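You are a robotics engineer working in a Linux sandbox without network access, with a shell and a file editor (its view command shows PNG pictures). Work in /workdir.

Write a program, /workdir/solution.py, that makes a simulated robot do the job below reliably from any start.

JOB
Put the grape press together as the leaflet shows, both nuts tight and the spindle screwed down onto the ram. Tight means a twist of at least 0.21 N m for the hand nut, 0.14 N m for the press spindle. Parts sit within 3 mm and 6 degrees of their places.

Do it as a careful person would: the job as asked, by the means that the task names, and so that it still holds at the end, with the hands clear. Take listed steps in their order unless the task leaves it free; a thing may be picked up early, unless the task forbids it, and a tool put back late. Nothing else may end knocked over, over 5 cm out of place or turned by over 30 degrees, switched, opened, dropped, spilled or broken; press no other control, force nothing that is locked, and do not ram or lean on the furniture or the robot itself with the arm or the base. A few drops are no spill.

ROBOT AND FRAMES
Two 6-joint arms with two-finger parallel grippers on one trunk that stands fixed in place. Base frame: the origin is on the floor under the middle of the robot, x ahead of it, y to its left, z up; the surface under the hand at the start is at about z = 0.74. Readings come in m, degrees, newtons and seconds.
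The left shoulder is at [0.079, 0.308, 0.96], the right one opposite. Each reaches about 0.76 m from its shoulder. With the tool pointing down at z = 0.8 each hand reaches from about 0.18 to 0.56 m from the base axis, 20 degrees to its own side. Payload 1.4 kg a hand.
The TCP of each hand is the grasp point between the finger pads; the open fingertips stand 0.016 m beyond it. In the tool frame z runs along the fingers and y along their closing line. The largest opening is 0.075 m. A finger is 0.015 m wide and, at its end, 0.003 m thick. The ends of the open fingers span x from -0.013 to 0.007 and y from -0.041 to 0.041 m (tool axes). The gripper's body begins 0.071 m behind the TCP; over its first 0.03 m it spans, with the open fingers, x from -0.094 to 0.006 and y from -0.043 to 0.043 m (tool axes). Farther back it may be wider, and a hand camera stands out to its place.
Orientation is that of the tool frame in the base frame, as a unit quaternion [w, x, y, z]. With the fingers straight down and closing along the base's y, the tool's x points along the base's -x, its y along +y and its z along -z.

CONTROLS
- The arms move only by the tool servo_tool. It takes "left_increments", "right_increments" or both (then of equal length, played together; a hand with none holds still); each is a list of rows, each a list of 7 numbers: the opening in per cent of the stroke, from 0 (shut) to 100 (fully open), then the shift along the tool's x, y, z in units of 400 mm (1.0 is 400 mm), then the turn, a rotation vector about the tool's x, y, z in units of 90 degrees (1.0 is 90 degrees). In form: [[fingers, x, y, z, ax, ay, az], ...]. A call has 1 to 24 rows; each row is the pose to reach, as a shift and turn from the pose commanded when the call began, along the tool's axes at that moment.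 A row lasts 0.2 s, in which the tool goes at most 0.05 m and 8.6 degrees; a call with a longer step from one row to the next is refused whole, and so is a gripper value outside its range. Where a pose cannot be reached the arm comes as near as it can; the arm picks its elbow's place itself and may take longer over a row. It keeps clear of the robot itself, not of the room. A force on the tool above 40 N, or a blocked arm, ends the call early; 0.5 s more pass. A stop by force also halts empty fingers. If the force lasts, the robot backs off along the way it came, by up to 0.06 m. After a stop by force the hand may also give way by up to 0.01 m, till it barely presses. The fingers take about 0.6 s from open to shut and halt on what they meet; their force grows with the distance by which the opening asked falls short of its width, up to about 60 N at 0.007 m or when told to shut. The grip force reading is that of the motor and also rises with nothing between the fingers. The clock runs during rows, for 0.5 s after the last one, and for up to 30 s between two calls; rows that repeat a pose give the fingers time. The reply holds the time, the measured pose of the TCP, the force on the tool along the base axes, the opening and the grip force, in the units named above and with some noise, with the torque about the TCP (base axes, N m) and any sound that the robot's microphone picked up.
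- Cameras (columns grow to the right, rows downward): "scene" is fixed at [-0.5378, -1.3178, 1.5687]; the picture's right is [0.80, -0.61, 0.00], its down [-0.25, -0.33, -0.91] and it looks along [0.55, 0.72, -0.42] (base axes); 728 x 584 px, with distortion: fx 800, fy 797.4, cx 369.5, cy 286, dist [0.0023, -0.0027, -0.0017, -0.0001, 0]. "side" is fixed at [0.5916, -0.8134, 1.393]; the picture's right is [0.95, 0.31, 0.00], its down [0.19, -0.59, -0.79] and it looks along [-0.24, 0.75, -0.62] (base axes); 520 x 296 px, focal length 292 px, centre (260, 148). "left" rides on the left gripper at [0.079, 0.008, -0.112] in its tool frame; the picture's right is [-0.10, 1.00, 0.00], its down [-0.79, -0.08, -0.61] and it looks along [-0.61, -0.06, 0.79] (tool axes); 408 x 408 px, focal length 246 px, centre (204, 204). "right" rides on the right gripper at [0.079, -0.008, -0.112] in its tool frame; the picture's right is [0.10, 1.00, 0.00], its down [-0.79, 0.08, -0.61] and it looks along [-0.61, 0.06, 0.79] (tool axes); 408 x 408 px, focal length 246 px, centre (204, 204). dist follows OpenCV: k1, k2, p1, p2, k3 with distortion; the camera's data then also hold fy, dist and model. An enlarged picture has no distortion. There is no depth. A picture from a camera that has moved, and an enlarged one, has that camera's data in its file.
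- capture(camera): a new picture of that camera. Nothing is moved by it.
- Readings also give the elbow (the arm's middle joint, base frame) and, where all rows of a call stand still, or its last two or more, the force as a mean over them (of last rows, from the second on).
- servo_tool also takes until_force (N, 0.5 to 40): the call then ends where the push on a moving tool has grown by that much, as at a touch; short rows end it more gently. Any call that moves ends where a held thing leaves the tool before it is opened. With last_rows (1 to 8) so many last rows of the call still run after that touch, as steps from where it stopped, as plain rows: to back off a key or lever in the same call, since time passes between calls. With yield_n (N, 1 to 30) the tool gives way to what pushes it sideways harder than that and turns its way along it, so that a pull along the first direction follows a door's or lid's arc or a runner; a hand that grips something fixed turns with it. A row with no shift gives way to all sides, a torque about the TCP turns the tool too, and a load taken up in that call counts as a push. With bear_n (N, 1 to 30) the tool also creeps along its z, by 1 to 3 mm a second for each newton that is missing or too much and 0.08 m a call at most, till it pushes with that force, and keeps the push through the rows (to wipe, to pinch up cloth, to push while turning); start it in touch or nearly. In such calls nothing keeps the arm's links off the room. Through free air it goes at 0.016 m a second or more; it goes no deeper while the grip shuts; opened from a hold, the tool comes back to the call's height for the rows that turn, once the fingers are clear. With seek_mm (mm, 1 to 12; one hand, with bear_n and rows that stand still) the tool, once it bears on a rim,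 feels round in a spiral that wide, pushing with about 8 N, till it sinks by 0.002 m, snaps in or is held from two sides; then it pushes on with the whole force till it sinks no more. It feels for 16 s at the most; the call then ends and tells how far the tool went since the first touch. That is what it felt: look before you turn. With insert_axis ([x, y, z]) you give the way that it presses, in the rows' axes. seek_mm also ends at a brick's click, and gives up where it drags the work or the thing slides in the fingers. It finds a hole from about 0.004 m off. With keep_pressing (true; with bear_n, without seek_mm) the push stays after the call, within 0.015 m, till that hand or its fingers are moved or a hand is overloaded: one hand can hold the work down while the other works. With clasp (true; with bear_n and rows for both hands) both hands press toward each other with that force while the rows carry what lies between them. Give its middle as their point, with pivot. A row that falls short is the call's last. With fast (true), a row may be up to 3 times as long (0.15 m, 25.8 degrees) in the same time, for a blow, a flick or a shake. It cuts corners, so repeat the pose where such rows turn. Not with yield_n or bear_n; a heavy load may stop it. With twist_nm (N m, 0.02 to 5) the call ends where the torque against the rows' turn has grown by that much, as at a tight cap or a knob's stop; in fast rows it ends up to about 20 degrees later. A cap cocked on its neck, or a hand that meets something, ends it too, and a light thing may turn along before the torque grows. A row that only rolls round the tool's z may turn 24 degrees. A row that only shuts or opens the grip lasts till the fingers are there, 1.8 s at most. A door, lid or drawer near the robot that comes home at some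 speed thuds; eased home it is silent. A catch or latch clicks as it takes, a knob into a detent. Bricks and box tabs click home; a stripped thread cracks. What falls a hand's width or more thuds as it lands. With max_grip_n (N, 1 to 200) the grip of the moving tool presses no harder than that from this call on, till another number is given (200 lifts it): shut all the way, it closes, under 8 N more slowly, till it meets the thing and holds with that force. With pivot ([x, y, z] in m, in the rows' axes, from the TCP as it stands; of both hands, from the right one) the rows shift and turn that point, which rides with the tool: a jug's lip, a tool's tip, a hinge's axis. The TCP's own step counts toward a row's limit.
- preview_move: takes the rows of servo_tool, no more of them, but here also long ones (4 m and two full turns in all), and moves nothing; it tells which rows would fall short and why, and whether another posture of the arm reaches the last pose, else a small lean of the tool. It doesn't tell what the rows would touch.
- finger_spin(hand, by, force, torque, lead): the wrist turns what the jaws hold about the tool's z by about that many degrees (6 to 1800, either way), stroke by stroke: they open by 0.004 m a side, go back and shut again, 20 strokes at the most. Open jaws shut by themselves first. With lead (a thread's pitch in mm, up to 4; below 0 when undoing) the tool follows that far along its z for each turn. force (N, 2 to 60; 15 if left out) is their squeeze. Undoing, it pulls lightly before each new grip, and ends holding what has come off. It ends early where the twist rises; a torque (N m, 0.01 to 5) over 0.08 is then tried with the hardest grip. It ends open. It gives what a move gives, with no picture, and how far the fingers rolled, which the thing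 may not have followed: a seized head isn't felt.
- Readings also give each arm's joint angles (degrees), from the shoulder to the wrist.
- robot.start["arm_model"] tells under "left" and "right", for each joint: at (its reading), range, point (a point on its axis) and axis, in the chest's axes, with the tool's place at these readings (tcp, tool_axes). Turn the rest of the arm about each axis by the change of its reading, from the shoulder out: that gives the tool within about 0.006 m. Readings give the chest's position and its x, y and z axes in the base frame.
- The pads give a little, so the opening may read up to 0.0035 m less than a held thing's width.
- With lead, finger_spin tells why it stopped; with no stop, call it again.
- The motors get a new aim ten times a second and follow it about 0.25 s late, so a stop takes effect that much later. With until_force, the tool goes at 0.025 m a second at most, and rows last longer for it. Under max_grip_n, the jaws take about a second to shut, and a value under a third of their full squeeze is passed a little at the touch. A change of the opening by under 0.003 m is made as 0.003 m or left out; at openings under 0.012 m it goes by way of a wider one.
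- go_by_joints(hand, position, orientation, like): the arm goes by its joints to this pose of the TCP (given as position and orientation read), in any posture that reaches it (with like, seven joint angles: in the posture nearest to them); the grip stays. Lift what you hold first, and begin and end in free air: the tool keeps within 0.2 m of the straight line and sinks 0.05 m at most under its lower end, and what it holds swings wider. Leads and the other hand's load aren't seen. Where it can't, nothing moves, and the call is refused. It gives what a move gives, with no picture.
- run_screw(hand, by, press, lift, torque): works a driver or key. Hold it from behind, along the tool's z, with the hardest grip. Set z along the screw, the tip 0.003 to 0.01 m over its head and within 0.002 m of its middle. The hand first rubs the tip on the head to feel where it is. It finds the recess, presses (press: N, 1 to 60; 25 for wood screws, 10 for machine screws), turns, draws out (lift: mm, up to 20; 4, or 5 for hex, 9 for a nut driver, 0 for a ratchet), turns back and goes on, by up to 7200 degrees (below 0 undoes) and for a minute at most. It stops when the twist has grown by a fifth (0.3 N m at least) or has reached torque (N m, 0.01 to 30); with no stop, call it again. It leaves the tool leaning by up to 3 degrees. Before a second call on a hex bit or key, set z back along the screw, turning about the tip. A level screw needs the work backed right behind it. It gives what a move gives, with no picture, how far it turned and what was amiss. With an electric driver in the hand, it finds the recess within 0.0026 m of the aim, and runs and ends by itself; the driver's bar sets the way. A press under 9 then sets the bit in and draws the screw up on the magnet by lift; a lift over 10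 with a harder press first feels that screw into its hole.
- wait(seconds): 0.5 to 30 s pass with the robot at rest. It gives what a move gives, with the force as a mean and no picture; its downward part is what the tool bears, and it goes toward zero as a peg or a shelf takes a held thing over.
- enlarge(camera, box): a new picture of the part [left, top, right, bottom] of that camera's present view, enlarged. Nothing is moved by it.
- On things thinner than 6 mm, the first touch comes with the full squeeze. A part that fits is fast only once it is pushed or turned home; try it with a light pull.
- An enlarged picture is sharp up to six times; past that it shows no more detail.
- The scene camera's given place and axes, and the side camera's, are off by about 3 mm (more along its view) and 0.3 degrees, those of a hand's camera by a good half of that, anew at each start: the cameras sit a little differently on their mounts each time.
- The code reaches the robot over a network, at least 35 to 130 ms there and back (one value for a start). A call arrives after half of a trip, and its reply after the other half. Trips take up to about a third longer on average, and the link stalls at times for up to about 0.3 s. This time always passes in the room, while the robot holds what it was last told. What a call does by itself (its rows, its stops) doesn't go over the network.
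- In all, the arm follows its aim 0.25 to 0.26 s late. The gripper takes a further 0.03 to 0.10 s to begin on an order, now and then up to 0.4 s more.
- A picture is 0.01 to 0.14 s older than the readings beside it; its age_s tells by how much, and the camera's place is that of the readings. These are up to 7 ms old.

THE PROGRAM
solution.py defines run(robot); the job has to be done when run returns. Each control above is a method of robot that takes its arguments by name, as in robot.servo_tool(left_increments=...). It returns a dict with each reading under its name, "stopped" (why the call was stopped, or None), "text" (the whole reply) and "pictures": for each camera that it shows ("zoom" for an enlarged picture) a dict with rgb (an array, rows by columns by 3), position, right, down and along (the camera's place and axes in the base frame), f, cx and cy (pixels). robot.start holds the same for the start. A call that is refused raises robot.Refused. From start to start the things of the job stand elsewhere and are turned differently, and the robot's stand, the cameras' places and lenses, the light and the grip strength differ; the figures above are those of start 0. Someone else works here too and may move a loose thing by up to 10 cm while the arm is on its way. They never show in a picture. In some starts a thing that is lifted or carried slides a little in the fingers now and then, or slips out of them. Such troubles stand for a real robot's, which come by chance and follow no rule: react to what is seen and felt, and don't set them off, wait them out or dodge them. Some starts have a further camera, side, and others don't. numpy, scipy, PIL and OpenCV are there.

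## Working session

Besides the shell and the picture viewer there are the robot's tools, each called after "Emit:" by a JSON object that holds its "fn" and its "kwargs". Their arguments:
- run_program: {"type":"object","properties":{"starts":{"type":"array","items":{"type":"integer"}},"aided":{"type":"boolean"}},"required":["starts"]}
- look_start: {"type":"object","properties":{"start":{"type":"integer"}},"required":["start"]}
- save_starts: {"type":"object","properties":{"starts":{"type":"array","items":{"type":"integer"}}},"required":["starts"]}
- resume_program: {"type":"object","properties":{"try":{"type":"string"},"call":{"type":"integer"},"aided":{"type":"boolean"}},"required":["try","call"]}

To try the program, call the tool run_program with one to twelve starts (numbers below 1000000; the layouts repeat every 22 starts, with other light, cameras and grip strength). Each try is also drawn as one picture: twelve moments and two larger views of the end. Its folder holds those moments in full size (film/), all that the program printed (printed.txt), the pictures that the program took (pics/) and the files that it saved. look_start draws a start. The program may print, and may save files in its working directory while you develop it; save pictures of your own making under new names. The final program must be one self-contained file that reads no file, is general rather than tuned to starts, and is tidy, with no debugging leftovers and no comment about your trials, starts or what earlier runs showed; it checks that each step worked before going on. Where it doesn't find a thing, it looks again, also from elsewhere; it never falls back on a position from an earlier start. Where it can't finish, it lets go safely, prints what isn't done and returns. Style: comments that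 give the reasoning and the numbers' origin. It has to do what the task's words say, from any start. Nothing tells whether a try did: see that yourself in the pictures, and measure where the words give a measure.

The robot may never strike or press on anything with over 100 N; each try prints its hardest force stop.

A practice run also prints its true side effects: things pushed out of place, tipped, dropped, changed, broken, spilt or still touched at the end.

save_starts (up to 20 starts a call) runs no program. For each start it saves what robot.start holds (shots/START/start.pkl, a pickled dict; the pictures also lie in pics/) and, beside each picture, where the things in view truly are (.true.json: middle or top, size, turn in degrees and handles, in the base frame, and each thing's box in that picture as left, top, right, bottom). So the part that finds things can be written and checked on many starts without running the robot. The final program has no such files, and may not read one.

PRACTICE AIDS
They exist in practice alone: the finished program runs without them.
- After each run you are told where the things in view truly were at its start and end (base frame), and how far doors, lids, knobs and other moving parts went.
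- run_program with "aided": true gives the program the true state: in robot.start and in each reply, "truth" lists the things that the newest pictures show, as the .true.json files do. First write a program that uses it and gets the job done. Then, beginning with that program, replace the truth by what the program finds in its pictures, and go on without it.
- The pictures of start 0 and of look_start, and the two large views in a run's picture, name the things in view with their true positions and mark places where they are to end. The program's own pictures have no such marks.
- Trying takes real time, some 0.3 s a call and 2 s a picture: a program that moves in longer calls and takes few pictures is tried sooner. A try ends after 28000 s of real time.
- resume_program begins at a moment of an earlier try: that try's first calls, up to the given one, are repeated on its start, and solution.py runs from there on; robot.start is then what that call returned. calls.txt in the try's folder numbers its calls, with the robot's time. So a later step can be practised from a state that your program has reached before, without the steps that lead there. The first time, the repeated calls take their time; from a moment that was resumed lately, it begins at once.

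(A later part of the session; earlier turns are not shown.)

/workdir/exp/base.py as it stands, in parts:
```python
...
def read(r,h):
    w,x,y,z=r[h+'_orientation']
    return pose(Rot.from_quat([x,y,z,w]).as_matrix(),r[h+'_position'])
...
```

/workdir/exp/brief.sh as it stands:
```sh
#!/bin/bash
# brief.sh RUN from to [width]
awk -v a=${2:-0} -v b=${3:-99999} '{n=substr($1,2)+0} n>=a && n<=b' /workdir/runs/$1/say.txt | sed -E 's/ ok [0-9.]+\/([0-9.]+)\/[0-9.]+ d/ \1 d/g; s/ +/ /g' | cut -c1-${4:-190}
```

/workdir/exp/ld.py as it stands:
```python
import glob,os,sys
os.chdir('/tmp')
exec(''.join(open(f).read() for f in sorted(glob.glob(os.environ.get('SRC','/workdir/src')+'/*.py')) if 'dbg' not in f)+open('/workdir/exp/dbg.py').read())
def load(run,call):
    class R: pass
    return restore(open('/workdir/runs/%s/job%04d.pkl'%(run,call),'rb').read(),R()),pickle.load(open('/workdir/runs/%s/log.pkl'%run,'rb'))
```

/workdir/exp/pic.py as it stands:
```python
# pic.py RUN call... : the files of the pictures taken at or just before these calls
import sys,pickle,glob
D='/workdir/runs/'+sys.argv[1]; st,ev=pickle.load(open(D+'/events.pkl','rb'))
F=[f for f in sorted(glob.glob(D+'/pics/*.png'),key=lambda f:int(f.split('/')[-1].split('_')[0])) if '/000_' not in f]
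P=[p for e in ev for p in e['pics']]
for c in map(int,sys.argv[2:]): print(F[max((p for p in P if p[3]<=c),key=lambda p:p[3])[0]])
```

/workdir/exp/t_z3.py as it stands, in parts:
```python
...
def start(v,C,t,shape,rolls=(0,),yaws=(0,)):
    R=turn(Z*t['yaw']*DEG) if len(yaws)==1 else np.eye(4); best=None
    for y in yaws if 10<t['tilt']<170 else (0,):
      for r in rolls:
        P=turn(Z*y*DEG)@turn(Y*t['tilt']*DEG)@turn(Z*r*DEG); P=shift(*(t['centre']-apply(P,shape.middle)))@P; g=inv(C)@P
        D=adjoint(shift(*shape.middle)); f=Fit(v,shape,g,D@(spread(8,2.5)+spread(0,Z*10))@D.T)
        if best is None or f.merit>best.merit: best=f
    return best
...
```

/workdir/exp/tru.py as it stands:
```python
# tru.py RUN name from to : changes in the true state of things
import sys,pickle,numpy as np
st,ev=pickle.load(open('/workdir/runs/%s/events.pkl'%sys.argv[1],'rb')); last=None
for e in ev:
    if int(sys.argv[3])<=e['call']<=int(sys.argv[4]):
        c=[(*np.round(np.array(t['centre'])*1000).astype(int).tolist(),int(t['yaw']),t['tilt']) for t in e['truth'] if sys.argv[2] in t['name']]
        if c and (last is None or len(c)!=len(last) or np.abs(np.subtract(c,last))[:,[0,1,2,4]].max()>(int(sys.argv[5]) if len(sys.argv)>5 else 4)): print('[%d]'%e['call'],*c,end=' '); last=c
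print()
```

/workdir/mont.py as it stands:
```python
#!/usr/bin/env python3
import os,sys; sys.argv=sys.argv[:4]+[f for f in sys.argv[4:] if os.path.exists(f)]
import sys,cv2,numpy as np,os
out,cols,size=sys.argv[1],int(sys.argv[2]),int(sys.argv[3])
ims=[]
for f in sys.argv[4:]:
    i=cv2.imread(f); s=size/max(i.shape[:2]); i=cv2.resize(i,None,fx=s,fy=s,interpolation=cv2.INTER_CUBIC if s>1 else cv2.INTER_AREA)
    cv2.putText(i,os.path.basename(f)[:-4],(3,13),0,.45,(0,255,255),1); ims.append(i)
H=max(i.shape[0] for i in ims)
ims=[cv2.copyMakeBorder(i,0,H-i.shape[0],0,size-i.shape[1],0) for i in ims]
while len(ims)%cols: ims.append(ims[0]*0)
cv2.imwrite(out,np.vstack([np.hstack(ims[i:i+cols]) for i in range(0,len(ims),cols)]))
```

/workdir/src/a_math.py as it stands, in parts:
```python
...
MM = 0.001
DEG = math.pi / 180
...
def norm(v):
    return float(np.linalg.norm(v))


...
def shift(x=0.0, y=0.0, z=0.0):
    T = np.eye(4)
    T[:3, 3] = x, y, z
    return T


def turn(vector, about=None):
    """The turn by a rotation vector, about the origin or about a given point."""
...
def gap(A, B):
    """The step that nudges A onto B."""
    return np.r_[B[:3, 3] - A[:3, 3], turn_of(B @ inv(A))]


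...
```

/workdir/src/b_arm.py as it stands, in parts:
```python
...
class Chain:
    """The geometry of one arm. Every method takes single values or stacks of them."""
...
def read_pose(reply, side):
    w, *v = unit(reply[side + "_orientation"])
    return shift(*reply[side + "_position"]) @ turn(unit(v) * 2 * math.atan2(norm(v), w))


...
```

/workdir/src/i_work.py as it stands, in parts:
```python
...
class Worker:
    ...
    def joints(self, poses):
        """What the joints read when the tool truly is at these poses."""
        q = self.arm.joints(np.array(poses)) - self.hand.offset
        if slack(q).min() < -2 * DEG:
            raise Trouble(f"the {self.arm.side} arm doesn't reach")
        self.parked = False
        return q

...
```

```bash
cd /workdir && exp/brief.sh 036_start12 1835 1851; echo; exp/brief.sh 036_start12 1297 1475 170 | grep -v "^\[[0-9]*\] settle" | head -90; python3 exp/tru.py 036_start12 spindle 0 1900
```

```text
[1835] twist 45 False [24. 13. 36.] (-0.6 -0.8 -0.2|-0.1 0.8 3.3)
[1836] twist 45 False [15. 25. 45.] (-0.7 -0.9 -0.1|0.1 0.7 3.8)
[1841] study pan 0.94 d1.8, nut 0.96 d0.1, z:pan 0.97 d0.1, z:nut 0.88 d0.1 miss(0.2 0.5 0.0|0.0 0.0 -0.0) err[ 0.5 1.1 -1.1] t0
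[1841] SURVEY missing []
[1841] SURVEY missing []
[1841] GOAL spindle
[1841] SURVEY missing []
[1842] travel 1 (-0.3 1.3 1.0|0.5 0.2 0.5)
[1842] PICK right spindle at [564.5 -89.7 755.3] cost 0.7 t=3732
[1846] travel 4 (-539.3 237.5 187.0|-10.5 -26.4 156.5)
[1848] study tilt73
[1848] LOSE spindle [564.5 -89.7 755.3]
[1848] TROUBLE the spindle isn't seen where it should be
[1849] TROUBLE the right arm doesn't reach
[1850] TROUBLE the right arm doesn't reach
[1851] TROUBLE the right arm doesn't reach

[1297] study pan 1.00 d0.4, nut 0.93 d0.3, z:pan 0.97 d0.0, z:nut 0.73 d0.1 miss(-1.1 -0.2 0.2|0.3 0.3 -0.0) err[ 1.1 -0. -0.9] t0
[1297] SURVEY missing []
[1297] GOAL nut
[1297] SURVEY missing []
[1299] travel 2 (-0.4 -1.0 2.0|0.4 0.0 -0.2)
[1299] PICK right nut at [631.5 -36.3 755.4] cost 2.0 t=2570
[1302] travel 3 (-0.9 -1.1 1.0|0.2 0.0 -0.1)
[1304] study nut 0.83 d1.0, z:nut 0.81 d0.3 tilt90
[1307] study nut 0.82 d0.2, z:nut 0.87 d0.6 tilt90
[1312] study nut 0.82 d0.7, z:nut 0.76 d0.4 tilt90
[1312] held (-0.2 -0.0 -0.7|0.3 -1.9 0.4) open 31.2 tilt 39
[1312] PUT right nut pan [312.9 141.7 895.9] t=2589
[1315] travel 3 (0.3 -0.7 -0.9|0.7 0.4 -0.4)
[1317] study pan 0.80 d6.6, nut 0.81 d0.2, z:pan 0.85 d0.3, z:nut 0.83 d0.3 miss(0.2 0.4 36.5|0.6 0.1 0.0) err[-0.9 -0.6 -3.6] t177
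[1320] study pan 0.89 d0.2, nut 0.93 d0.8, z:pan 0.85 d0.1, z:nut 0.83 d0.1 miss(0.5 0.6 27.1|0.6 0.7 0.0) err[-0.5 -0.4 -5. ] t177
[1323] creep [0.1 0. 8. ] 3 lag 0.9 (0.1 0.7 0.9|0.1 -0.0 -0.1)
[1325] study pan 0.87 d0.8, nut 0.92 d0.6, z:pan 0.84 d0.1, z:nut 0.83 d0.1 miss(0.7 0.5 18.0|0.2 0.2 0.0) err[-0.3 -0.4 -5.1] t178
[1332] creep [ 0.1 0. 19. ] 6 lag -0.1 (0.3 -0.2 -0.1|-0.0 -0.3 0.1)
[1332] lower True (0.3 -0.2 -1.1|-0.0 -0.3 0.1)
[1337] study pan 0.91 d0.5, nut 0.81 d5.7, z:pan 0.84 d0.2, z:nut 0.69 d0.4 miss(-3.1 3.0 -3.7|-2.4 -1.6 -0.0) err[-4.2 1.4 3.2] t180
[1342] travel 4 (-0.5 -0.2 3.7|-1.2 -0.2 0.6)
[1342] PICK left nut at [307.4 143.8 904.4] cost 0.0 t=2640
[1343] travel 1 (0.9 -1.9 0.6|-0.4 -0.1 0.0)
[1345] study nut 0.83 d2.9, z:nut no 1.00/0.61/0.66 d0.0 tilt180
[1348] study nut 0.85 d0.6, z:nut no 1.00/0.62/0.66 d0.0 tilt180
[1357] study nut 0.87 d9.3, z:nut 0.83 d2.1 tilt180
[1357] held (10.7 -0.1 -5.1|-0.0 -8.9 0.0) open 29.6 tilt 1
[1357] PUT left nut pan [313.1 141.8 895.9] t=2657
[1358] travel 1 (-0.4 0.5 1.5|-0.0 0.5 0.2)
[1360] study pan 0.92 d0.4, nut 0.93 d0.4, z:pan 0.93 d0.2, z:nut 0.80 d0.2 miss(-0.6 1.0 43.1|0.1 0.2 0.0) err[-0.8 -1. -3. ] t172
[1363] study pan 0.91 d0.3, nut 0.91 d0.1, z:pan 0.93 d0.1, z:nut 0.81 d0.1 miss(-1.1 1.2 23.3|0.7 0.5 0.0) err[-0.3 -1.1 -2.8] t172
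[1366] creep [0.1 0. 8. ] 3 lag 0.2 (0.1 0.7 0.1|0.2 0.1 -0.1)
[1368] study pan 0.91 d0.4, nut 0.91 d0.1, z:pan 0.90 d0.2, z:nut 0.80 d0.1 miss(-0.5 0.7 17.9|0.6 0.2 0.0) err[-0.6 -0.4 -3.2] t172
[1376] study pan 0.92 d0.3, nut 0.93 d0.0, z:pan 0.90 d0.1, z:nut 0.80 d0.0 miss(-1.3 -0.2 18.2|0.1 -0.0 0.0) err[-0.3 -0.4 -2.9] t172
[1382] creep [ 0.1 0. 19. ] 4 lag 13.0 (0.4 -0.3 13.0|-0.3 -0.1 0.1)
[1382] lower False (0.4 -0.3 12.0|-0.3 -0.1 0.1)
[1386] study pan 0.90 d0.6, nut 0.90 d0.1, z:pan 0.91 d0.1, z:nut 0.81 d0.1 miss(-0.8 0.3 23.8|0.2 0.1 0.0) err[ 0. -0.9 -3.3] t172
[1389] creep [0.1 0. 8. ] 3 lag -1.5 (-0.5 -0.5 -1.5|0.2 0.1 -0.2)
[1391] study pan 0.92 d0.2, nut 0.89 d0.1, z:pan 0.90 d0.1, z:nut 0.81 d0.0 miss(-0.5 0.3 16.3|0.4 0.2 0.0) err[-0.6 -0.9 -2.8] t172
[1398] creep [ 0.1 0. 19. ] 6 lag 1.1 (-1.0 -0.2 1.1|-0.0 0.1 -0.0)
[1398] lower True (-1.0 -0.2 0.1|-0.0 0.1 -0.0)
[1403] study pan 0.91 d1.1, nut 0.85 d4.4, z:pan 0.90 d0.1, z:nut no 0.98/0.60/0.84 d0.0 miss(-4.6 0.8 -2.3|0.0 -0.3 0.0) err[-3.7 -0.3 4.6] t179
[1403] PICK left nut at [307.4 141.9 904.7] cost 0.0 t=2698
[1404] travel 1 (0.3 0.3 -1.7|-0.1 0.0 -0.0)
[1406] study nut 0.81 d1.8, z:nut no 1.00/0.62/0.61 d0.0 tilt179
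[1409] study nut 0.80 d0.7, z:nut no 1.00/0.58/0.70 d0.0 tilt179
[1414] TROUBLE the fingers didn't shut on the nut as they should
[1415] SURVEY missing []
[1415] GOAL nut
[1415] SURVEY missing []
[1416] travel 1 (-0.7 0.4 1.0|0.9 0.1 -0.1)
[1416] PICK right nut at [305.6 140.8 904.7] cost 0.3 t=2719
[1419] travel 3 (0.9 -0.8 1.1|-0.2 -0.2 -0.1)
[1421] study nut GONE 1.00/0.63/0.92 d0.0, z:nut GONE 1.00/0.53/0.90 d0.0 tilt179
[1421] LOSE nut [305.7 140.8 904.7]
[1421] TROUBLE the nut isn't seen where it should be
[1422] SURVEY missing ['nut']
[1422] GOAL nut
[1424] travel 2 (1.8 -0.8 1.4|-0.6 -0.0 0.2)
[1426] travel 2 (-1.3 -0.4 -1.7|-0.3 0.5 0.2)
[1428] fallen nut 5s (310, 145, 901, 36) (312, 144, 896, 8) (310, 143, 900, 30) true (507, 160, 897, 0) (309, 133, 897, 179)
[1429] confirm nut True 0.89/0.92/0.99 z 0.79/0.97 e0.75 [312. 144. 898.] tilt 29 [ 3. 10.9 0.9] 
[1429] SURVEY missing []
[1429] PICK left nut at [312.1 143.5 897.2] cost 0.1 t=2748
[1430] travel 1 (-0.1 0.3 2.7|-0.2 -0.3 -0.2)
[1432] study nut 0.88 d8.0, z:nut 0.72 d0.2 tilt179
[1436] study nut 0.90 d0.1, z:nut 0.70 d0.2 tilt179
[1442] study nut 0.68 d1.0, z:nut GONE 0.79/0.63/0.91 d0.0 tilt173
[1442] held (-2.9 -0.7 -1.3|1.0 -0.0 -0.2) open 30.9 tilt 44
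[1442] PUT left nut pan [313.3 141.7 895.9] t=2776
[1446] travel 4 (0.3 -0.8 -0.3|-0.1 -0.4 -0.6)
[1448] study pan 0.85 d1.6, nut 0.67 d0.4, z:pan 0.97 d0.1, z:nut GONE 0.86/0.58/0.67 d0.0 miss(1.3 1.1 42.7|0.7 -0.7 -0.0) err[-2.3 -1.3 -6.4] t147
[1451] study pan 0.88 d1.0, nut no 0.85/0.63/0.77 d0.0, z:pan 0.95 d0.0, z:nut GONE 0.86/0.54/0.70 d0.0 miss(0.1 -0.2 26.9|-0.1 -0.1 -0.0) err[-2.3 -1.1 -6.2] t147
[1453] study pan 0.87 d0.1, nut 0.81 d3.5, z:pan 0.98 d0.0, z:nut no 0.86/0.57/0.68 d0.0 miss(-5.1 1.3 25.3|3.3 14.6 -0.0) err[-0.7 1.5 -8.1] t147
[1456] study pan 0.96 d0.9, nut 0.71 d0.5, z:pan 0.98 d0.2, z:nut GONE 0.93/0.60/0.56 d0.0 miss(0.7 0.4 28.0|0.7 -1.0 -0.0) err[-0.9 -0.7 -7.1] t133
[1459] creep [0.1 0. 8. ] 3 lag -0.5 (0.3 0.9 -0.5|0.1 0.3 0.1)
[1461] study pan 0.97 d0.9, nut 0.72 d0.1, z:pan 0.97 d0.4, z:nut GONE 0.87/0.55/0.59 d0.0 miss(-0.2 -0.5 16.7|0.0 0.4 -0.0) err[-1.6 -0.9 -7.4] t133
[1467] creep [ 0.1 0. 19. ] 6 lag 2.2 (0.9 3.2 2.2|0.5 -0.3 0.4)
[1467] lower True (0.9 3.2 1.2|0.5 -0.3 0.4)
[1469] SOUND ['heard: thud']
[1472] study pan 0.95 d0.8, nut GONE 1.00/0.57/0.07 d0.0, z:pan 0.98 d0.1, z:nut GONE 1.00/0.32/0.09 d0.0 miss(-3.4 0.8 1.1|0.2 0.5 -0.0) err[-24.3 -43.5 140. ] t24
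[1472] LOSE nut [314.1 145.7 905.9]
[1472] TROUBLE the nut isn't seen where it should be
[1473] SURVEY missing ['nut']
[1473] GOAL nut
[1475] travel 2 (0.7 -0.1 0.2|-0.4 -0.3 0.6)
[4] (553, -106, 757, 112, 73) 
```

```bash
cd /workdir && cat exp/calls.py; python3 - <<'P'
import pickle,numpy as np
L=pickle.load(open('runs/036_start12/log.pkl','rb'))
for i in range(1838,1852):
    n,k,r=L[i]
    print(i+1,n,{a:(len(b) if isinstance(b,list) and a.endswith('ments') else b) for a,b in k.items() if a!='like'},r.get('stopped'),r.get('right_position'),r.get('right_joint angles'))
print(L[1843][2]['text'][:900]); print(L[1844][2]['text'][:900]); print(L[1845][2]['text'][:900])
P
```

```text
# calls.py RUN side from to
import sys; a=sys.argv[1:]
exec(open('/workdir/exp/ld.py').read())
L=pickle.load(open('/workdir/runs/%s/log.pkl'%a[0],'rb')); side=a[1]; ch=Chain(side,[0,0,.96])
calls=[l.split() for l in open('/workdir/runs/%s/calls.txt'%a[0])]
ref=[int(l[1:l.index(']')]) for l in open('/workdir/runs/%s/say.txt'%a[0]) if 'REFUSED' in l]
nums=[n for n in range(1,len(L)+len(ref)+1) if n not in ref]
for i,(n,k,r) in zip(nums,L):
    if int(a[2])<=i<=int(a[3]) and side+'_position' in r:
        print(i,n[:5],np.array(r[side+'_position'])*1000,np.array(r[side+'_ft_force']),ch.joints(read_pose(r,side))/DEG,'%.1f'%(r[side+'_opening']*1000),' '.join(l for l in r['text'].splitlines() if ':' not in l or len(l)>70)[:int(a[4]) if len(a)>4 else 110])
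1839 enlarge {'camera': 'left', 'box': [139, 81, 277, 219]} None None None
1840 servo_tool {'left_increments': 20} None [0.1602, 0.0223, 1.0264] [74.7, 18.4, 0.0, 71.7, 82.2, 92.8, -4.7]
1841 servo_tool {'right_increments': 24} None [0.0466, 0.0434, 1.0328] [95.2, 19.2, 0.0, 69.1, 83.4, 91.5, -18.4]
1842 servo_tool {'right_increments': 15} None [0.0687, 0.092, 1.0051] [89.7, 31.7, 0.0, 57.2, 83.2, 90.8, -5.2]
1843 servo_tool {'right_increments': 24} None [0.0399, 0.0442, 1.0099] [95.4, 19.9, 0.0, 73.6, 79.6, 90.8, -13.6]
1844 servo_tool {'right_increments': 19} None [0.0455, 0.0959, 0.9985] [92.4, 31.8, 0.0, 58.6, 81.2, 89.9, -3.3]
1845 capture {'camera': 'right'} None None None
1846 enlarge {'camera': 'right', 'box': [0, 0, 251, 251]} None None None
1847 go_by_joints {'hand': 'right', 'position': [0.04619958484491501, 0.09636804137879204, 0.998461845378758], 'orientation': [0.05242787305777993, -0.7398040103813419, 0.6688658990717672, 0.05059400566507069]} None [0.0459, 0.0959, 0.9987] [92.4, 31.8, 0.0, 58.6, 81.2, 89.9, -3.4]
1848 go_by_joints {'hand': 'right', 'position': [0.04628911061460405, 0.09643011981422131, 0.9987244754723783], 'orientation': [0.05385959473755116, -0.740231097646266, 0.6682245923469092, 0.051312379743271366]} None [0.0458, 0.0959, 0.9987] [92.4, 31.8, 0.0, 58.6, 81.2, 89.9, -3.3]
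1849 go_by_joints {'hand': 'right', 'position': [0.04618898200772461, 0.09643019832807073, 0.9987244557241599], 'orientation': [0.05385974968403536, -0.7402310640015511, 0.6682245830191709, 0.05131282393281002]} None [0.0458, 0.0959, 0.9987] [92.4, 31.8, 0.0, 58.6, 81.2, 89.9, -3.3]
1850 go_by_joints {'hand': 'right', 'position': [0.04618898200772461, 0.09643019832807073, 0.9987244557241599], 'orientation': [0.05385974968403536, -0.7402310640015511, 0.6682245830191709, 0.05131282393281002]} None [0.0459, 0.0959, 0.9987] [92.4, 31.8, 0.0, 58.6, 81.2, 89.9, -3.3]
1851 go_by_joints {'hand': 'right', 'position': [0.04628911061460405, 0.09643011981422131, 0.9987244754723783], 'orientation': [0.05385959473755116, -0.740231097646266, 0.6682245923469092, 0.051312379743271366]} None [0.0459, 0.0959, 0.9987] [92.4, 31.8, 0.0, 58.6, 81.2, 89.9, -3.3]
1852 go_by_joints {'hand': 'right', 'position': [0.04628911061460405, 0.09643011981422131, 0.9987244754723783], 'orientation': [0.05385959473755116, -0.740231097646266, 0.6682245923469092, 0.051312379743271366]} None [0.0459, 0.0959, 0.9987] [92.4, 31.8, 0.0, 58.6, 81.2, 89.9, -3.3]
time_s: 3738.2
left_position: [0.1614, 0.4732, 1.0317]
left_orientation: [0.082, -0.495, 0.864, 0.037]
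left_ft_force: [0.6, 0.2, 0.5]
left_ft_torque: [0.01, 0.03, 0.04]
left_opening: 0.0551
left_grasp_force: 0.0
left_joint angles: [-60.5, -14.0, 0.0, 104.0, 79.7, 88.8, -0.7]
left_elbow: [0.038, 0.262, 1.2159]
right_position: [0.0455, 0.0959, 0.9985]
right_orientation: [-0.052, 0.739, -0.67, -0.052]
right_ft_force: [0.0, -1.9, -1.6]
right_ft_torque: [0.03, -0.04, 0.03]
right_opening: 0.0723
right_grasp_force: 0.1
right_joint angles: [92.4, 31.8, 0.0, 58.6, 81.2, 89.9, -3.3]
right_elbow: [0.0528, -0.1409, 1.1839]
right hand out of reach, approached as far as the arm can: row 5 (row 5: the arm would meet the other arm; short by 0.017 m and 4.0 degrees)
right joints allow a turn about the tool's z of: [40.0, -70.0]
chest position: [-0.0, -0.0001, 0.9601]
chest axes: [[1.0, 0.0, 0.0], [0.0, 1
taken
1.63 times; it has an f, cx and cy of its own
```

```bash
cd /workdir && grep -c REFUSED runs/036_start12/say.txt; grep REFUSED runs/036_start12/say.txt | cut -c1-200; python3 - <<'P'
import pickle,numpy as np
L=pickle.load(open('runs/036_start12/log.pkl','rb'))
last=None
for i in range(1470,1846):
    n,k,r=L[i]
    if 'right_increments' in k or k.get('hand')=='right':
        print(i+1,n,len(k.get('right_increments',[])),r.get('right_position'),r.get('right_joint angles'),r.get('left_position'),[l[:150] for l in r['text'].splitlines() if 'out of reach' in l])
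P
```

```text
2
[954] REFUSED go_by_joints it found no way there; nothing moved
[956] REFUSED go_by_joints it found no way there; nothing moved
1479 servo_tool 18 [0.3233, -0.2921, 1.0415] [2.2, -0.1, 0.0, 89.7, 80.1, 91.5, 2.9] [0.1621, 0.4709, 1.0309] []
1480 servo_tool 17 [0.2257, -0.0078, 1.0381] [60.8, 12.3, 0.0, 76.8, 76.9, 91.5, 2.7] [0.1619, 0.4708, 1.0308] []
1484 servo_tool 17 [0.3207, -0.3092, 1.0417] [-0.9, -0.8, 0.0, 90.3, 80.1, 92.7, 3.4] [0.1617, 0.4705, 1.0303] []
1485 servo_tool 17 [0.1391, -0.4651, 1.0326] [-62.6, -14.2, 0.0, 104.1, 83.7, 92.8, 3.4] [0.1616, 0.4705, 1.0302] []
1500 servo_tool 16 [0.333, -0.3357, 1.0461] [-6.9, 1.4, 0.0, 87.2, 79.8, 91.6, 2.8] [0.1606, 0.4737, 1.031] []
1501 servo_tool 16 [0.3223, -0.0528, 1.045] [43.7, 15.4, 0.0, 71.6, 75.9, 91.5, 2.7] [0.1605, 0.4736, 1.0309] []
1506 servo_tool 16 [0.3282, -0.3495, 1.0462] [-9.4, 0.6, 0.0, 87.9, 79.6, 92.7, 3.4] [0.1601, 0.4732, 1.0305] []
1507 servo_tool 16 [0.1391, -0.4662, 1.0326] [-62.8, -13.8, 0.0, 103.9, 83.7, 92.8, 3.3] [0.16, 0.4728, 1.0304] []
1519 servo_tool 19 [0.2468, -0.309, 1.0196] [-1.8, -8.0, 0.0, 103.0, 85.4, 91.8, 2.7] [0.1607, 0.4713, 1.0308] []
1520 servo_tool 18 [0.1695, -0.1557, 1.0044] [54.0, -3.0, 0.0, 103.9, 87.1, 92.0, 2.5] [0.1607, 0.4713, 1.0311] []
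1524 servo_tool 19 [0.2406, -0.317, 1.017] [-4.1, -8.4, 0.0, 104.2, 85.6, 92.3, 3.4] [0.161, 0.4721, 1.032] []
1525 servo_tool 18 [0.1388, -0.4609, 1.0289] [-62.7, -14.0, 0.0, 104.9, 84.1, 92.2, 3.4] [0.161, 0.4723, 1.0321] []
1533 servo_tool 17 [0.273, -0.3213, 1.0245] [-5.2, -5.4, 0.0, 99.1, 82.8, 91.4, 2.5] [0.1625, 0.473, 1.032] []
1534 servo_tool 17 [0.1924, -0.0867, 1.0151] [58.7, 3.4, 0.0, 92.8, 81.6, 91.4, 2.4] [0.1623, 0.4729, 1.0319] []
1537 servo_tool 17 [0.2752, -0.3246, 1.0274] [-5.2, -5.6, 0.0, 98.5, 82.7, 92.5, 3.2] [0.1619, 0.4727, 1.0318] []
1538 servo_tool 17 [0.1387, -0.4652, 1.0324] [-62.8, -14.0, 0.0, 104.1, 83.8, 92.8, 3.1] [0.1618, 0.4727, 1.0317] []
1544 servo_tool 23 [0.3128, -0.1645, 1.0234] [28.7, 6.9, 0.0, 86.5, 79.3, 91.5, 2.3] [0.159, 0.471, 1.0303] []
1548 servo_tool 23 [0.138, -0.4649, 1.032] [-62.9, -14.0, 0.0, 104.2, 83.9, 92.8, 3.1] [0.1595, 0.4715, 1.0311] []
1570 servo_tool 15 [0.2436, -0.3694, 1.0204] [-19.6, -7.1, 0.0, 101.9, 84.4, 92.0, 2.4] [0.1599, 0.4737, 1.0317] []
1571 servo_tool 14 [0.2509, -0.2185, 1.0085] [23.9, -0.6, 0.0, 99.6, 85.1, 91.7, 2.5] [0.1598, 0.4736, 1.0317] []
1575 servo_tool 14 [0.4652, -0.0985, 1.0498] [26.9, 40.5, 0.0, 32.6, 86.1, 92.2, 3.2] [0.1594, 0.4735, 1.0315] []
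1579 servo_tool 16 [0.3105, -0.1227, 1.0328] [36.2, 15.9, 0.0, 73.8, 87.0, 92.4, 2.5] [0.1592, 0.4734, 1.0314] ['right hand out of reach, approached as far as the arm can: row 9 (row 9: joint 4 at its end (1 is at the shoulder); short by 0.019 m and 3.0 degrees)']
1583 servo_tool 18 [0.3187, -0.1177, 1.0428] [35.9, 16.7, 0.0, 70.2, 87.6, 92.1, 2.6] [0.1591, 0.4732, 1.0313] ['right hand out of reach, approached as far as the arm can: row 1 (row 1: joint 4 at its end (1 is at the shoulder); short by 0.021 m and 2.0 degrees)']
1584 servo_tool 24 [0.3068, -0.0897, 1.0411] [41.1, 18.4, 0.0, 68.3, 87.7, 91.8, 1.6] [0.159, 0.4732, 1.0313] ['right hand out of reach, approached as far as the arm can: row 2 (row 2: joint 4 at its end (1 is at the shoulder); short by 0.036 m and 7.0 degrees)']
1585 servo_tool 2 [0.3084, -0.0907, 1.0411] [40.8, 18.4, 0.0, 68.2, 87.6, 91.9, 1.9] [0.1591, 0.4731, 1.0313] []
1602 servo_tool 24 [0.3015, -0.0779, 1.042] [43.5, 18.9, 0.0, 67.3, 87.6, 91.8, 0.5] [0.1611, 0.4742, 1.0323] ['right hand out of reach, approached as far as the arm can: row 1 (row 1: joint 4 at its end (1 is at the shoulder); short by 0.01 m and 3.0 degrees)']
1603 servo_tool 3 [0.3014, -0.0904, 1.031] [41.5, 18.6, 0.0, 70.7, 87.1, 91.2, 1.0] [0.1611, 0.4741, 1.0323] []
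1607 servo_tool 18 [0.299, -0.0496, 1.049] [47.6, 21.3, 0.0, 62.2, 87.6, 92.3, -1.4] [0.1607, 0.4737, 1.0319] ['right hand out of reach, approached as far as the arm can: row 2 (row 2: joint 4 at its end (1 is at the shoulder); short by 0.026 m and 5.0 degrees)']
1611 servo_tool 22 [0.2752, -0.0318, 1.0478] [52.6, 20.9, 0.0, 63.1, 87.5, 92.1, -2.3] [0.1603, 0.4735, 1.0317] ['right hand out of reach, approached as far as the arm can: row 1 (row 1: joint 4 at its end (1 is at the shoulder); short by 0.011 m and 2.0 degrees)']
1612 servo_tool 24 [0.2257, 0.0092, 1.0456] [63.3, 22.4, 0.0, 61.5, 87.4, 91.8, -5.2] [0.1603, 0.4734, 1.0317] ['right hand out of reach, approached as far as the arm can: row 2 (row 2: joint 4 at its end (1 is at the shoulder); short by 0.01 m and 2.0 degrees)']
1613 servo_tool 6 [0.2632, -0.0361, 1.0326] [53.2, 18.2, 0.0, 70.5, 84.0, 92.0, 1.2] [0.1603, 0.4734, 1.0316] []
1624 servo_tool 24 [0.0421, 0.0537, 1.0478] [95.5, 21.9, 0.0, 61.8, 86.9, 90.7, -18.8] [0.1604, 0.4729, 1.0318] ["right hand out of reach, approached as far as the arm can: row 9 (row 9: the arm would meet the robot's body; short by 0.027 m and 6.0 degrees)"]
1625 servo_tool 8 [0.1006, 0.0662, 1.0435] [86.0, 25.8, 0.0, 57.2, 87.6, 90.6, -17.2] [0.1604, 0.4728, 1.0318] ['right hand out of reach, approached as far as the arm can: row 3 (row 3: joint 4 at its end (1 is at the shoulder); short by 0.01 m and 2.0 degrees)']
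1629 servo_tool 24 [0.0406, 0.0571, 1.0399] [95.9, 23.4, 0.0, 61.7, 86.8, 90.4, -21.4] [0.1603, 0.4719, 1.031] ["right hand out of reach, approached as far as the arm can: row 3 (row 3: the arm would meet the robot's body; short by 0.037 m and 9.0 degrees)"]
1630 servo_tool 11 [0.2235, -0.0069, 1.0441] [63.2, 18.9, 0.0, 66.8, 86.5, 91.3, -13.1] [0.1603, 0.4718, 1.031] []
1631 servo_tool 24 [0.0464, 0.0464, 1.0403] [95.3, 20.3, 0.0, 65.8, 85.5, 91.1, -20.6] [0.1603, 0.4718, 1.031] ["right hand out of reach, approached as far as the arm can: row 6 (row 6: the arm would meet the robot's body; short by 0.037 m and 7.0 degrees)"]
1632 servo_tool 10 [0.1584, 0.0234, 1.0247] [75.0, 19.1, 0.0, 71.3, 82.5, 92.5, -4.8] [0.1603, 0.4718, 1.031] []
1841 servo_tool 24 [0.0466, 0.0434, 1.0328] [95.2, 19.2, 0.0, 69.1, 83.4, 91.5, -18.4] [0.1615, 0.4733, 1.0318] ["right hand out of reach, approached as far as the arm can: row 5 (row 5: the arm would meet the robot's body; short by 0.016 m and 4.0 degrees)"]
1842 servo_tool 15 [0.0687, 0.092, 1.0051] [89.7, 31.7, 0.0, 57.2, 83.2, 90.8, -5.2] [0.1615, 0.4733, 1.0318] ['right hand out of reach, approached as far as the arm can: row 5 (row 5: the arm would meet the other arm; short by 0.007 m and 2.0 degrees)']
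1843 servo_tool 24 [0.0399, 0.0442, 1.0099] [95.4, 19.9, 0.0, 73.6, 79.6, 90.8, -13.6] [0.1614, 0.4732, 1.0317] ["right hand out of reach, approached as far as the arm can: row 3 (row 3: the arm would meet the robot's body; short by 0.031 m and 8.0 degrees)"]
1844 servo_tool 19 [0.0455, 0.0959, 0.9985] [92.4, 31.8, 0.0, 58.6, 81.2, 89.9, -3.3] [0.1614, 0.4732, 1.0317] ['right hand out of reach, approached as far as the arm can: row 5 (row 5: the arm would meet the other arm; short by 0.017 m and 4.0 degrees)']
```

```bash
cd /workdir && python3 - <<'P'
import pickle,glob,re,collections
for d in sorted(glob.glob('runs/0[23]*')):
    try: L=pickle.load(open(d+'/log.pkl','rb'))
    except Exception as e: continue
    o=[(i+1,n,[l for l in r.get('text','').splitlines() if 'out of reach' in l][0]) for i,(n,k,r) in enumerate(L) if 'out of reach' in r.get('text','')]
    if o: print(d,len(o),[(i,n[:2],re.sub(r'.*?\(row \d+: ','',t)[:90]) for i,n,t in o[:3]])
s=pickle.load(open('shots/0/start.pkl','rb'))
for j in s['arm_model']['right']['joints'] if 'joints' in s['arm_model']['right'] else []: print(j)
print(s['arm_model']['right'] if 'joints' not in s['arm_model']['right'] else '')
L=pickle.load(open('runs/036_start12/log.pkl','rb'))
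print(L[1578][2]['text']); print({k:v for k,v in L[1578][2].items() if k!='text'}.keys())
P
```

```text
runs/020_start8 24 [(129, 'se', 'joint 4 at its end (1 is at the shoulder); short by 0.017 m and 6.0 degrees)'), (252, 'se', 'joint 4 at its end (1 is at the shoulder); short by 0.013 m and 6.0 degrees)'), (256, 'se', 'joint 4 at its end (1 is at the shoulder); short by 0.027 m and 6.0 degrees)')]
runs/026_start8 2 [(190, 'se', "the arm would meet the robot's body; short by 0.002 m and 4.0 degrees)"), (193, 'se', "the arm would meet the robot's body; short by 0.003 m and 5.0 degrees)")]
runs/027_start12 2 [(544, 'se', "the arm would meet the robot's body; short by 0.007 m and 0.0 degrees)"), (546, 'se', "the arm would meet the robot's body; short by 0.027 m and 1.0 degrees)")]
runs/027_start13 75 [(150, 'se', 'joint 4 at its end (1 is at the shoulder); short by 0.023 m and 7.0 degrees)'), (390, 'se', 'joint 4 at its end (1 is at the shoulder); short by 0.013 m and 2.0 degrees)'), (393, 'se', 'joint 4 at its end (1 is at the shoulder); short by 0.044 m and 3.0 degrees)')]
runs/028_start15 26 [(370, 'se', "the arm would meet the robot's body; short by 0.003 m and 0.0 degrees)"), (373, 'se', "the arm would meet the robot's body; short by 0.004 m and 0.0 degrees)"), (374, 'se', "the arm would meet the robot's body; short by 0.008 m and 0.0 degrees)")]
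runs/028_start17 1 [(1111, 'se', 'joint 4 at its end (1 is at the shoulder); short by 0.005 m and 2.0 degrees)')]
runs/036_start12 66 [(953, 'se', "the arm would meet the robot's body; short by 0.005 m and 1.0 degrees)"), (955, 'se', "the arm would meet the robot's body; short by 0.024 m and 1.0 degrees)"), (1579, 'se', 'joint 4 at its end (1 is at the shoulder); short by 0.019 m and 3.0 degrees)')]
runs/036_start13 5 [(860, 'se', 'joint 4 at its end (1 is at the shoulder); short by 0.012 m and 3.0 degrees)'), (888, 'se', 'joint 4 at its end (1 is at the shoulder); short by 0.011 m and 3.0 degrees)'), (1769, 'se', "the arm would meet the robot's body; short by 0.004 m and 1.0 degrees)")]
{'at': [25.79, 6.79, 0.0, 91.93, 81.24, 89.64, 25.62], 'range': [[-148.0, 173.0], [-88.0, 118.0], [0.0, 0.0], [2.0, 175.0], [-88.0, 88.0], [2.0, 178.0], [-118.0, 118.0]], 'point': [[0.06, -0.3, -0.0409], [0.078, -0.2913, 0.0], [0.078, -0.2913, 0.0], [0.1061, -0.2777, 0.2622], [0.3323, -0.1684, 0.2843], [0.368, -0.1512, 0.2103], [0.3323, -0.1682, 0.175]], 'axis': [[0.0, 0.0, 1.0], [-0.435, 0.9004, 0.0], [0.0, 0.0, 0.0], [-0.435, 0.9004, 0.0], [-0.435, 0.9004, 0.0], [-0.9004, -0.435, -0.0006], [-0.0022, 0.006, -1.0]], 'slides': [False, False, False, False, False, False, False], 'tcp': [0.288, -0.1675, 0.0441], 'tool_axes': [[-1.0, -0.0028, 0.0022], [-0.0028, 1.0, 0.006], [-0.0022, 0.006, -1.0]]}
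time_s: 3214.8
left_position: [0.1592, 0.4734, 1.0314]
left_orientation: [0.083, -0.494, 0.865, 0.04]
left_ft_force: [0.8, 0.2, -0.1]
left_ft_torque: [0.02, 0.02, 0.04]
left_opening: 0.0096
left_grasp_force: 0.1
left_joint angles: [-60.7, -14.4, 0.0, 104.4, 79.5, 89.1, -1.2]
left_elbow: [0.0379, 0.2601, 1.2161]
right_position: [0.3105, -0.1227, 1.0328]
right_orientation: [0.034, -0.289, 0.957, -0.01]
right_ft_force: [1.2, 0.8, 1.3]
right_ft_torque: [-0.05, -0.02, 0.01]
right_opening: 0.0091
right_grasp_force: 0.0
right_joint angles: [36.2, 15.9, 0.0, 73.8, 87.0, 92.4, 2.5]
right_elbow: [0.134, -0.2449, 1.2142]
right hand out of reach, approached as far as the arm can: row 9 (row 9: joint 4 at its end (1 is at the shoulder); short by 0.019 m and 3.0 degrees)
right joints allow a turn about the tool's z of: [120.0, -120.0]
chest position: [-0.0, -0.0001, 0.9601]
chest axes: [[1.0, 0.0, 0.0], [0.0, 1.0, 0.0], [0.0, 0.0, 1.0]]
dict_keys(['stopped', 'time_s', 'left_position', 'left_orientation', 'left_ft_force', 'left_ft_torque', 'left_opening', 'left_grasp_force', 'left_joint angles', 'left_elbow', 'right_position', 'right_orientation', 'right_ft_force', 'right_ft_torque', 'right_opening', 'right_grasp_force', 'right_joint angles', 'right_elbow', 'right hand out of reach, approached as far as the arm can', "right joints allow a turn about the tool's z of", 'chest position', 'chest axes'])
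```

```bash
cd /workdir && cat > /tmp/oor.py <<'P'
exec(open('/workdir/exp/ld.py').read())
import re
for run,idx in (('036_start12',[953,955,1579,1583,1584]),('036_start13',[860,888,1769]),('026_start8',[190,193]),('028_start17',[1111]),('028_start15',[370,373]),('020_start8',[129,252])):
    L=pickle.load(open('/workdir/runs/%s/log.pkl'%run,'rb'))
    for i in idx:
        n,k,r=L[i-1]; side='right' if 'right_increments' in k else 'left'
        prev=next(x[2] for x in L[:i-1][::-1] if side+'_position' in x[2])
        P0=read_pose(prev,side); P1=read_pose(r,side); ch=Chain(side,[0,0,.96])
        rows=np.array(k[side+'_increments']); Ts=[P0@shift(*(w[1:4]*.4))@turn(w[4:]*90*DEG) for w in rows]
        d=[norm(gap(T,P1)[:3])/MM for T in Ts]
        t=[l for l in r['text'].splitlines() if 'out of reach' in l][0]
        print(run,i,len(rows),'nearest row',np.argmin(d)+1,'%.0f'%min(d),'last %.0f'%d[-1],'dt %.1f'%(r['time_s']-prev['time_s']),t[55:150]); print('    q3',np.array([ch.joints(T)[3]/DEG for T in Ts]))
P
python3 /tmp/oor.py
```

```text
036_start12 953 9 nearest row 1 6 last 32 dt 1.5 n: row 3 (row 3: the arm would meet the robot's body; short by 0.005 m and 1.0 degrees)
    q3 [62.  61.5 61.  60.5 60.1 59.6 59.2 58.8 58.8]
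036_start12 955 1 nearest row 1 23 last 23 dt 0.9 n: row 1 (row 1: the arm would meet the robot's body; short by 0.024 m and 1.0 degrees)
    q3 [59.]
036_start12 1579 16 nearest row 8 13 last 153 dt 11.0 an: row 9 (row 9: joint 4 at its end (1 is at the shoulder); short by 0.019 m and 3.0 degrees)
    q3 [87.8 87.8 87.9 88.2 88.5 88.9 89.3 89.7 90.1 90.6 91.  91.4 91.7 91.9 92.1 92.1]
036_start12 1583 18 nearest row 1 26 last 215 dt 10.9 an: row 1 (row 1: joint 4 at its end (1 is at the shoulder); short by 0.021 m and 2.0 degrees)
    q3 [ 89.6  93.5 106.  101.8 102.  102.3 102.7 103.2  95.7  90.8  87.3  84.5  82.2  80.4  79.2  78.3  77.8  77.8]
036_start12 1584 24 nearest row 1 5 last 199 dt 1.0 an: row 2 (row 2: joint 4 at its end (1 is at the shoulder); short by 0.036 m and 7.0 degrees)
    q3 [88.8 89.9 90.9 91.8 92.4 92.9 93.1 92.9 92.4 91.7 90.8 89.8 88.6 87.4 87.1 86.6 85.9 85.2 84.5 83.8 83.3 82.8 82.4 82.2]
036_start13 860 10 nearest row 6 7 last 28 dt 11.1 n: row 7 (row 7: joint 4 at its end (1 is at the shoulder); short by 0.012 m and 3.0 degrees)
    q3 [84.6 85.  85.6 86.3 87.2 88.1 88.8 89.4 89.8 89.8]
036_start13 888 15 nearest row 12 5 last 20 dt 3.3 n: row 13 (row 13: joint 4 at its end (1 is at the shoulder); short by 0.011 m and 3.0 degrees)
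    q3 [76.5 77.2 78.1 79.  80.  81.  82.1 83.2 84.4 85.6 86.9 88.2 89.4 90.2 90.2]
036_start13 1769 15 nearest row 13 7 last 13 dt 41.2 n: row 13 (row 13: the arm would meet the robot's body; short by 0.004 m and 1.0 degrees)
    q3 [83.5 81.9 79.6 76.6 73.6 70.6 67.6 64.5 61.6 58.7 56.3 54.5 53.1 51.8 51.8]
026_start8 190 20 nearest row 5 5 last 26 dt 3.7 n: row 14 (row 14: the arm would meet the robot's body; short by 0.002 m and 4.0 degrees)
    q3 [57.8 56.7 55.6 54.5 53.4 52.3 51.2 50.1 49.  47.8 46.7 45.6 44.5 43.4 42.3 41.2 40.1 39.  37.9 37.9]
026_start8 193 19 nearest row 17 2 last 4 dt 4.8 n: row 18 (row 18: the arm would meet the robot's body; short by 0.003 m and 5.0 degrees)
    q3 [47.  48.8 50.7 52.6 54.5 56.3 55.  53.7 52.4 51.  49.7 47.9 46.6 45.3 44.  42.8 41.5 40.3 40.3]
028_start17 1111 4 nearest row 3 10 last 10 dt 15.3 an: row 3 (row 3: joint 4 at its end (1 is at the shoulder); short by 0.005 m and 2.0 degrees)
    q3 [84.2 86.2 88.2 88.2]
028_start15 370 11 nearest row 9 5 last 9 dt 3.5 n: row 10 (row 10: the arm would meet the robot's body; short by 0.003 m and 0.0 degrees)
    q3 [56.4 54.6 52.7 50.7 48.8 46.8 44.7 42.6 40.5 38.4 38.4]
028_start15 373 1 nearest row 1 3 last 3 dt 2.0 n: row 1 (row 1: the arm would meet the robot's body; short by 0.004 m and 0.0 degrees)
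    q3 [39.1]
020_start8 129 6 nearest row 4 4 last 19 dt 1.9 n: row 5 (row 5: joint 4 at its end (1 is at the shoulder); short by 0.017 m and 6.0 degrees)
    q3 [86.4 87.1 87.9 88.6 89.3 89.3]
020_start8 252 6 nearest row 1 6 last 105 dt 10.7 n: row 2 (row 2: joint 4 at its end (1 is at the shoulder); short by 0.013 m and 6.0 degrees)
    q3 [88.2 91.3 88.2 85.2 82.1 82.1]
```

```bash
cd /workdir && grep -n "def nut_shape" -A14 src/c_shapes.py; grep -n "def bar_shape" -A14 src/c_shapes.py; sed -n 288,313p src/g_world.py; python3 exp/tru.py 036_start12 nut 0 1900 | cut -c1-200 | head -30; grep -n "confirm nut" runs/036_start12/say.txt | cut -c1-160 | head -20; python3 exp/pic.py 036_start12 1304 1307 1312 1317 1320 1337
```

```text
274:def nut_shape():
275-    s = Shape(1.5)
276-    s.knob(8, 16, 3.8, 0.3, 5.2, 16.2)
277-    s.ring(BLACK, 0, 0, 0, 14, 15, NUT_HEIGHT - 0.2)
278-    s.arc(Z * NUT_HEIGHT, 14.3, OUT, UP, bevel=0.1)
279-    s.cylinder(BLACK, 0, 0, 8.4, 0, 5.2, ends=(DOWN,))
280-    s.hole(0, 0, NUT_HEIGHT, 4.3)
281-    s.hole(0, 0, 0, 4.3, DOWN)
282-    return s.done()
283-
284-
285-def spindle_shape():
286-    s = Shape(2, finest=1500)
287-    s.knob(6, 25.9, 13, 0.1, 68.5, 80.9)
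288-    s.ring(BLACK, 0, 0, 0, 20, 67.2, SPINDLE_LENGTH)
265:def bar_shape():
266-    s = Shape(3)
267-    s.box(RED, (-118, -15, 0), (118, 15, BAR_HEIGHT))
268-    for x, radius in ((-ROD_X, 6), (0, 6.85), (ROD_X, 6)):
269-        s.hole(x, 0, BAR_HEIGHT, radius)
270-        s.hole(x, 0, 0, radius, DOWN)
271-    return s.done()
272-
273-
274-def nut_shape():
275-    s = Shape(1.5)
276-    s.knob(8, 16, 3.8, 0.3, 5.2, 16.2)
277-    s.ring(BLACK, 0, 0, 0, 14, 15, NUT_HEIGHT - 0.2)
278-    s.arc(Z * NUT_HEIGHT, 14.3, OUT, UP, bevel=0.1)
279-    s.cylinder(BLACK, 0, 0, 8.4, 0, 5.2, ends=(DOWN,))
        start, reach = (guess, None) if near is None else (near, 1.5 * MM)
        hidden = self.cover(camera, shape, start, thing)
        if thing.kind is DISH and view.focal / norm(start[:3, 3]) > 800:     # its holes are then 3 pixels wide
            return SieveFit(view, shape, guess, doubt, hidden, start)
        unrolled = np.diag([1, 1, 1, 1, 1, 0.01 if thing.kind.round else 1])
        lobed = thing.kind.round and thing.kind.period and doubt[5, 5] > (5 * DEG) ** 2
        rolls = np.arange(-2, 2) * thing.kind.period / 4 * DEG if lobed else [0]
        fits = [Fit(view, shape, guess, doubt, hidden, pose @ turn(Z * roll), reach)
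                for pose, roll in itertools.product(variants(view, shape, start, unrolled @ doubt @ unrolled), rolls)]
        return max(fits, key=lambda fit: fit.merit)

    def take(self, fit, frame, camera):
        """Takes a Fit into the filter, unless it is too poor for what it claims. True if it was taken."""
        # Shapes and edges are true only to tenths of a mm, and less in depth.
        middle = shift(*fit.shape.middle)
        sight = (inv(middle) @ inv(fit.pose))[:3, 3]
        floor = spread(0.15, 0.15 + 0.02 / fit.shape.radius)
        floor[:3, :3] += np.outer(sight, sight) * (0.002 + 0.12 * MM / fit.shape.radius) ** 2
        soften = np.linalg.inv(np.eye(6) + fit.weight @ along_own(UPRIGHT, floor, middle))
        weight = soften @ fit.weight
        step = step_to(inv(camera.pose) @ frame.pose, fit.pose)
        surprise = step @ np.linalg.solve(np.eye(6) + weight @ self.belief.doubt_between(frame, camera), weight) @ step
        if surprise > 25 and isinstance(frame, Thing):
            # Five times the doubt: either the fit is wrong, or the thing has moved and the arm mustn't be blamed for it.
            if norm(sight) > 0.3 and not (fit.sure and fit.share > 0.6):
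                return False
[4] (208, 123, 749, 71, 0) (369, -169, 749, 158, 0) [1056] (208, 123, 749, 71, 0) (370, -169, 771, 159, 1) [1065] (208, 123, 749, 71, 0) (620, -57, 756, -73, 90) [1083] (208, 122, 838, 71, 0) (620, -5
14:[17]   confirm nut True 1.00/0.99/0.99 z 0.85/0.99 e0.83 [ 366. -169.  749.] tilt 0 [-2.7  0.3 -0.5] 
15:[18]   confirm nut True 1.00/0.98/0.99 z 0.90/0.99 e0.90 [209. 126. 749.] tilt 0 [ 1.1  3.2 -0.3] 
695:[1068]   confirm nut True 1.00/0.93/0.99 z 0.73/0.99 e0.71 [631. -36. 756.] tilt 90 [11.1 20.9  0. ] 
714:[1096]   confirm nut True 0.96/0.97/0.99 z 0.87/0.99 e0.82 [424.  85. 853.] tilt 2 [ 7.6 10.9 -2.9] 
881:[1429]   confirm nut True 0.89/0.92/0.99 z 0.79/0.97 e0.75 [312. 144. 898.] tilt 29 [ 3.  10.9  0.9] 
912:[1478]   confirm nut False 0.99/0.98/0.76 z 0.91/0.25 e0.90 [331. 193. 764.] tilt 24 [ 2.7  9.3 -0.6] WRONG
916:[1485]   confirm nut False 1.00/0.92/0.80 z 0.70/0.80 e0.64 [494. 160. 909.] tilt 67 [-11.5   1.   11.8] WRONG
920:[1491]   confirm nut False 0.65/0.83/0.99 z 0.69/0.95 e0.66 [492. 179. 917.] tilt 109 [-14.   20.4  20.3] 
923:[1495]   confirm nut False 1.00/0.98/0.74 z 0.95/0.26 e0.94 [331. 193. 763.] tilt 21 [ 2.6  9.4 -1.6] WRONG
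924:[1496]   confirm nut False 0.81/0.65/0.99 z 0.40/0.99 e0.25 [ 611. -232.  757.] tilt 90 [ 104.6 -390.8 -140.4] 
927:[1500]   confirm nut False 0.91/0.95/0.81 z 0.94/0.26 e0.91 [330. 194. 762.] tilt 21 [ 2.3  9.8 -2.6] WRONG
931:[1506]   confirm nut False 0.51/0.93/0.96 z 0.74/0.66 e0.49 [389. 198. 790.] tilt 55 [61.2 13.6 24.6] 
932:[1507]   confirm nut False 0.57/0.83/0.98 z 0.57/0.92 e0.55 [492. 157. 913.] tilt 37 [-13.6  -1.9  16.4] WRONG
936:[1513]   confirm nut False 1.00/0.95/0.72 z 0.93/0.32 e0.92 [331. 193. 763.] tilt 23 [ 2.8  9.2 -2. ] WRONG
939:[1517]   confirm nut False 0.55/0.97/0.99 z 0.40/0.95 e0.15 [ 182. -431.  756.] tilt 90 [-146.  -614.9   -9.1] 
940:[1518]   confirm nut False 1.00/0.97/0.81 z 0.96/0.41 e0.94 [330. 194. 765.] tilt 23 [1.8 9.9 0.4] WRONG
944:[1525]   confirm nut False 0.64/0.69/0.99 z 0.55/0.98 e0.24 [514. 108. 769.] tilt 90 [   8.5  -51.3 -128.3] 
948:[1532]   confirm nut False 0.54/0.98/0.97 z 0.83/0.29 e0.78 [330. 195. 762.] tilt 17 [ 2.4 10.6 -2.9] WRONG
955:[1544]   confirm nut False 1.00/0.96/0.76 z 0.93/0.37 e0.92 [331. 193. 764.] tilt 24 [ 3.   8.6 -1.3] WRONG
959:[1549]   confirm nut False 0.87/0.82/0.87 z 0.54/0.41 e0.49 [396. 206. 796.] tilt 63 [68.4 22.5 31.3] 
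/workdir/runs/036_start12/pics/1369_zoom.png
/workdir/runs/036_start12/pics/1372_zoom.png
/workdir/runs/036_start12/pics/1377_zoom.png
/workdir/runs/036_start12/pics/1382_zoom.png
/workdir/runs/036_start12/pics/1385_zoom.png
/workdir/runs/036_start12/pics/1402_zoom.png
```

```bash
cd /workdir && P=runs/036_start12/pics; python3 mont.py mine/m.png 4 340 $(python3 exp/pic.py 036_start12 1068 1304 1307 1312 1317 1337 1478 1495); python3 exp/tru.py 036_start12 nut 1000 1900 | sed 's/\[/\n[/g' | cut -c1-100 | head -30
```

```text
[1000] (208, 123, 749, 71, 0) (369, -169, 749, 158, 0) 
[1056] (208, 123, 749, 71, 0) (370, -169, 771, 159, 1) 
[1065] (208, 123, 749, 71, 0) (620, -57, 756, -73, 90) 
[1083] (208, 122, 838, 71, 0) (620, -57, 756, -73, 90) 
[1093] (416, 74, 856, -3, 0) (620, -57, 756, -73, 90) 
[1108] (415, 72, 882, -3, 1) (620, -57, 756, -73, 90) 
[1112] (505, 159, 946, 7, 1) (620, -57, 756, -73, 90) 
[1115] (506, 159, 932, 7, 0) (620, -57, 756, -73, 90) 
[1120] (506, 161, 925, 7, 0) (620, -57, 756, -73, 90) 
[1132] (507, 160, 904, 7, 0) (620, -57, 756, -73, 90) 
[1213] (507, 160, 899, 13, 0) (620, -57, 756, -73, 90) 
[1310] (507, 160, 897, -39, 0) (620, -57, 776, -73, 90) 
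[1315] (507, 160, 897, -39, 0) (310, 133, 944, 62, 177) 
[1318] (507, 160, 897, -39, 0) (310, 133, 936, 62, 177) 
[1323] (507, 160, 897, -39, 0) (310, 133, 927, 62, 178) 
[1335] (507, 160, 897, -39, 0) (309, 133, 897, 63, 180) 
[1355] (507, 160, 897, -39, 0) (310, 133, 938, 61, 180) 
[1358] (507, 160, 897, -39, 0) (309, 134, 950, 56, 172) 
[1361] (507, 160, 897, -39, 0) (308, 134, 930, 56, 172) 
[1366] (507, 160, 897, -39, 0) (309, 133, 925, 55, 172) 
[1384] (507, 160, 897, -39, 0) (308, 133, 931, 56, 172) 
[1389] (507, 160, 897, -39, 0) (309, 133, 923, 55, 172) 
[1401] (507, 160, 897, -39, 0) (308, 133, 897, 56, 179) 
[1440] (506, 159, 897, -39, 0) (311, 132, 955, 44, 173) 
[1446] (506, 159, 897, -39, 0) (311, 135, 953, 127, 147) 
[1449] (506, 159, 897, -39, 0) (310, 136, 937, 128, 147) 
[1454] (506, 159, 897, -39, 0) (309, 135, 939, 132, 133) 
[1459] (506, 159, 897, -39, 0) (309, 136, 928, 133, 133) 
[1470] (506, 159, 897, -39, 0) (328, 184, 765, -114, 24) 
```

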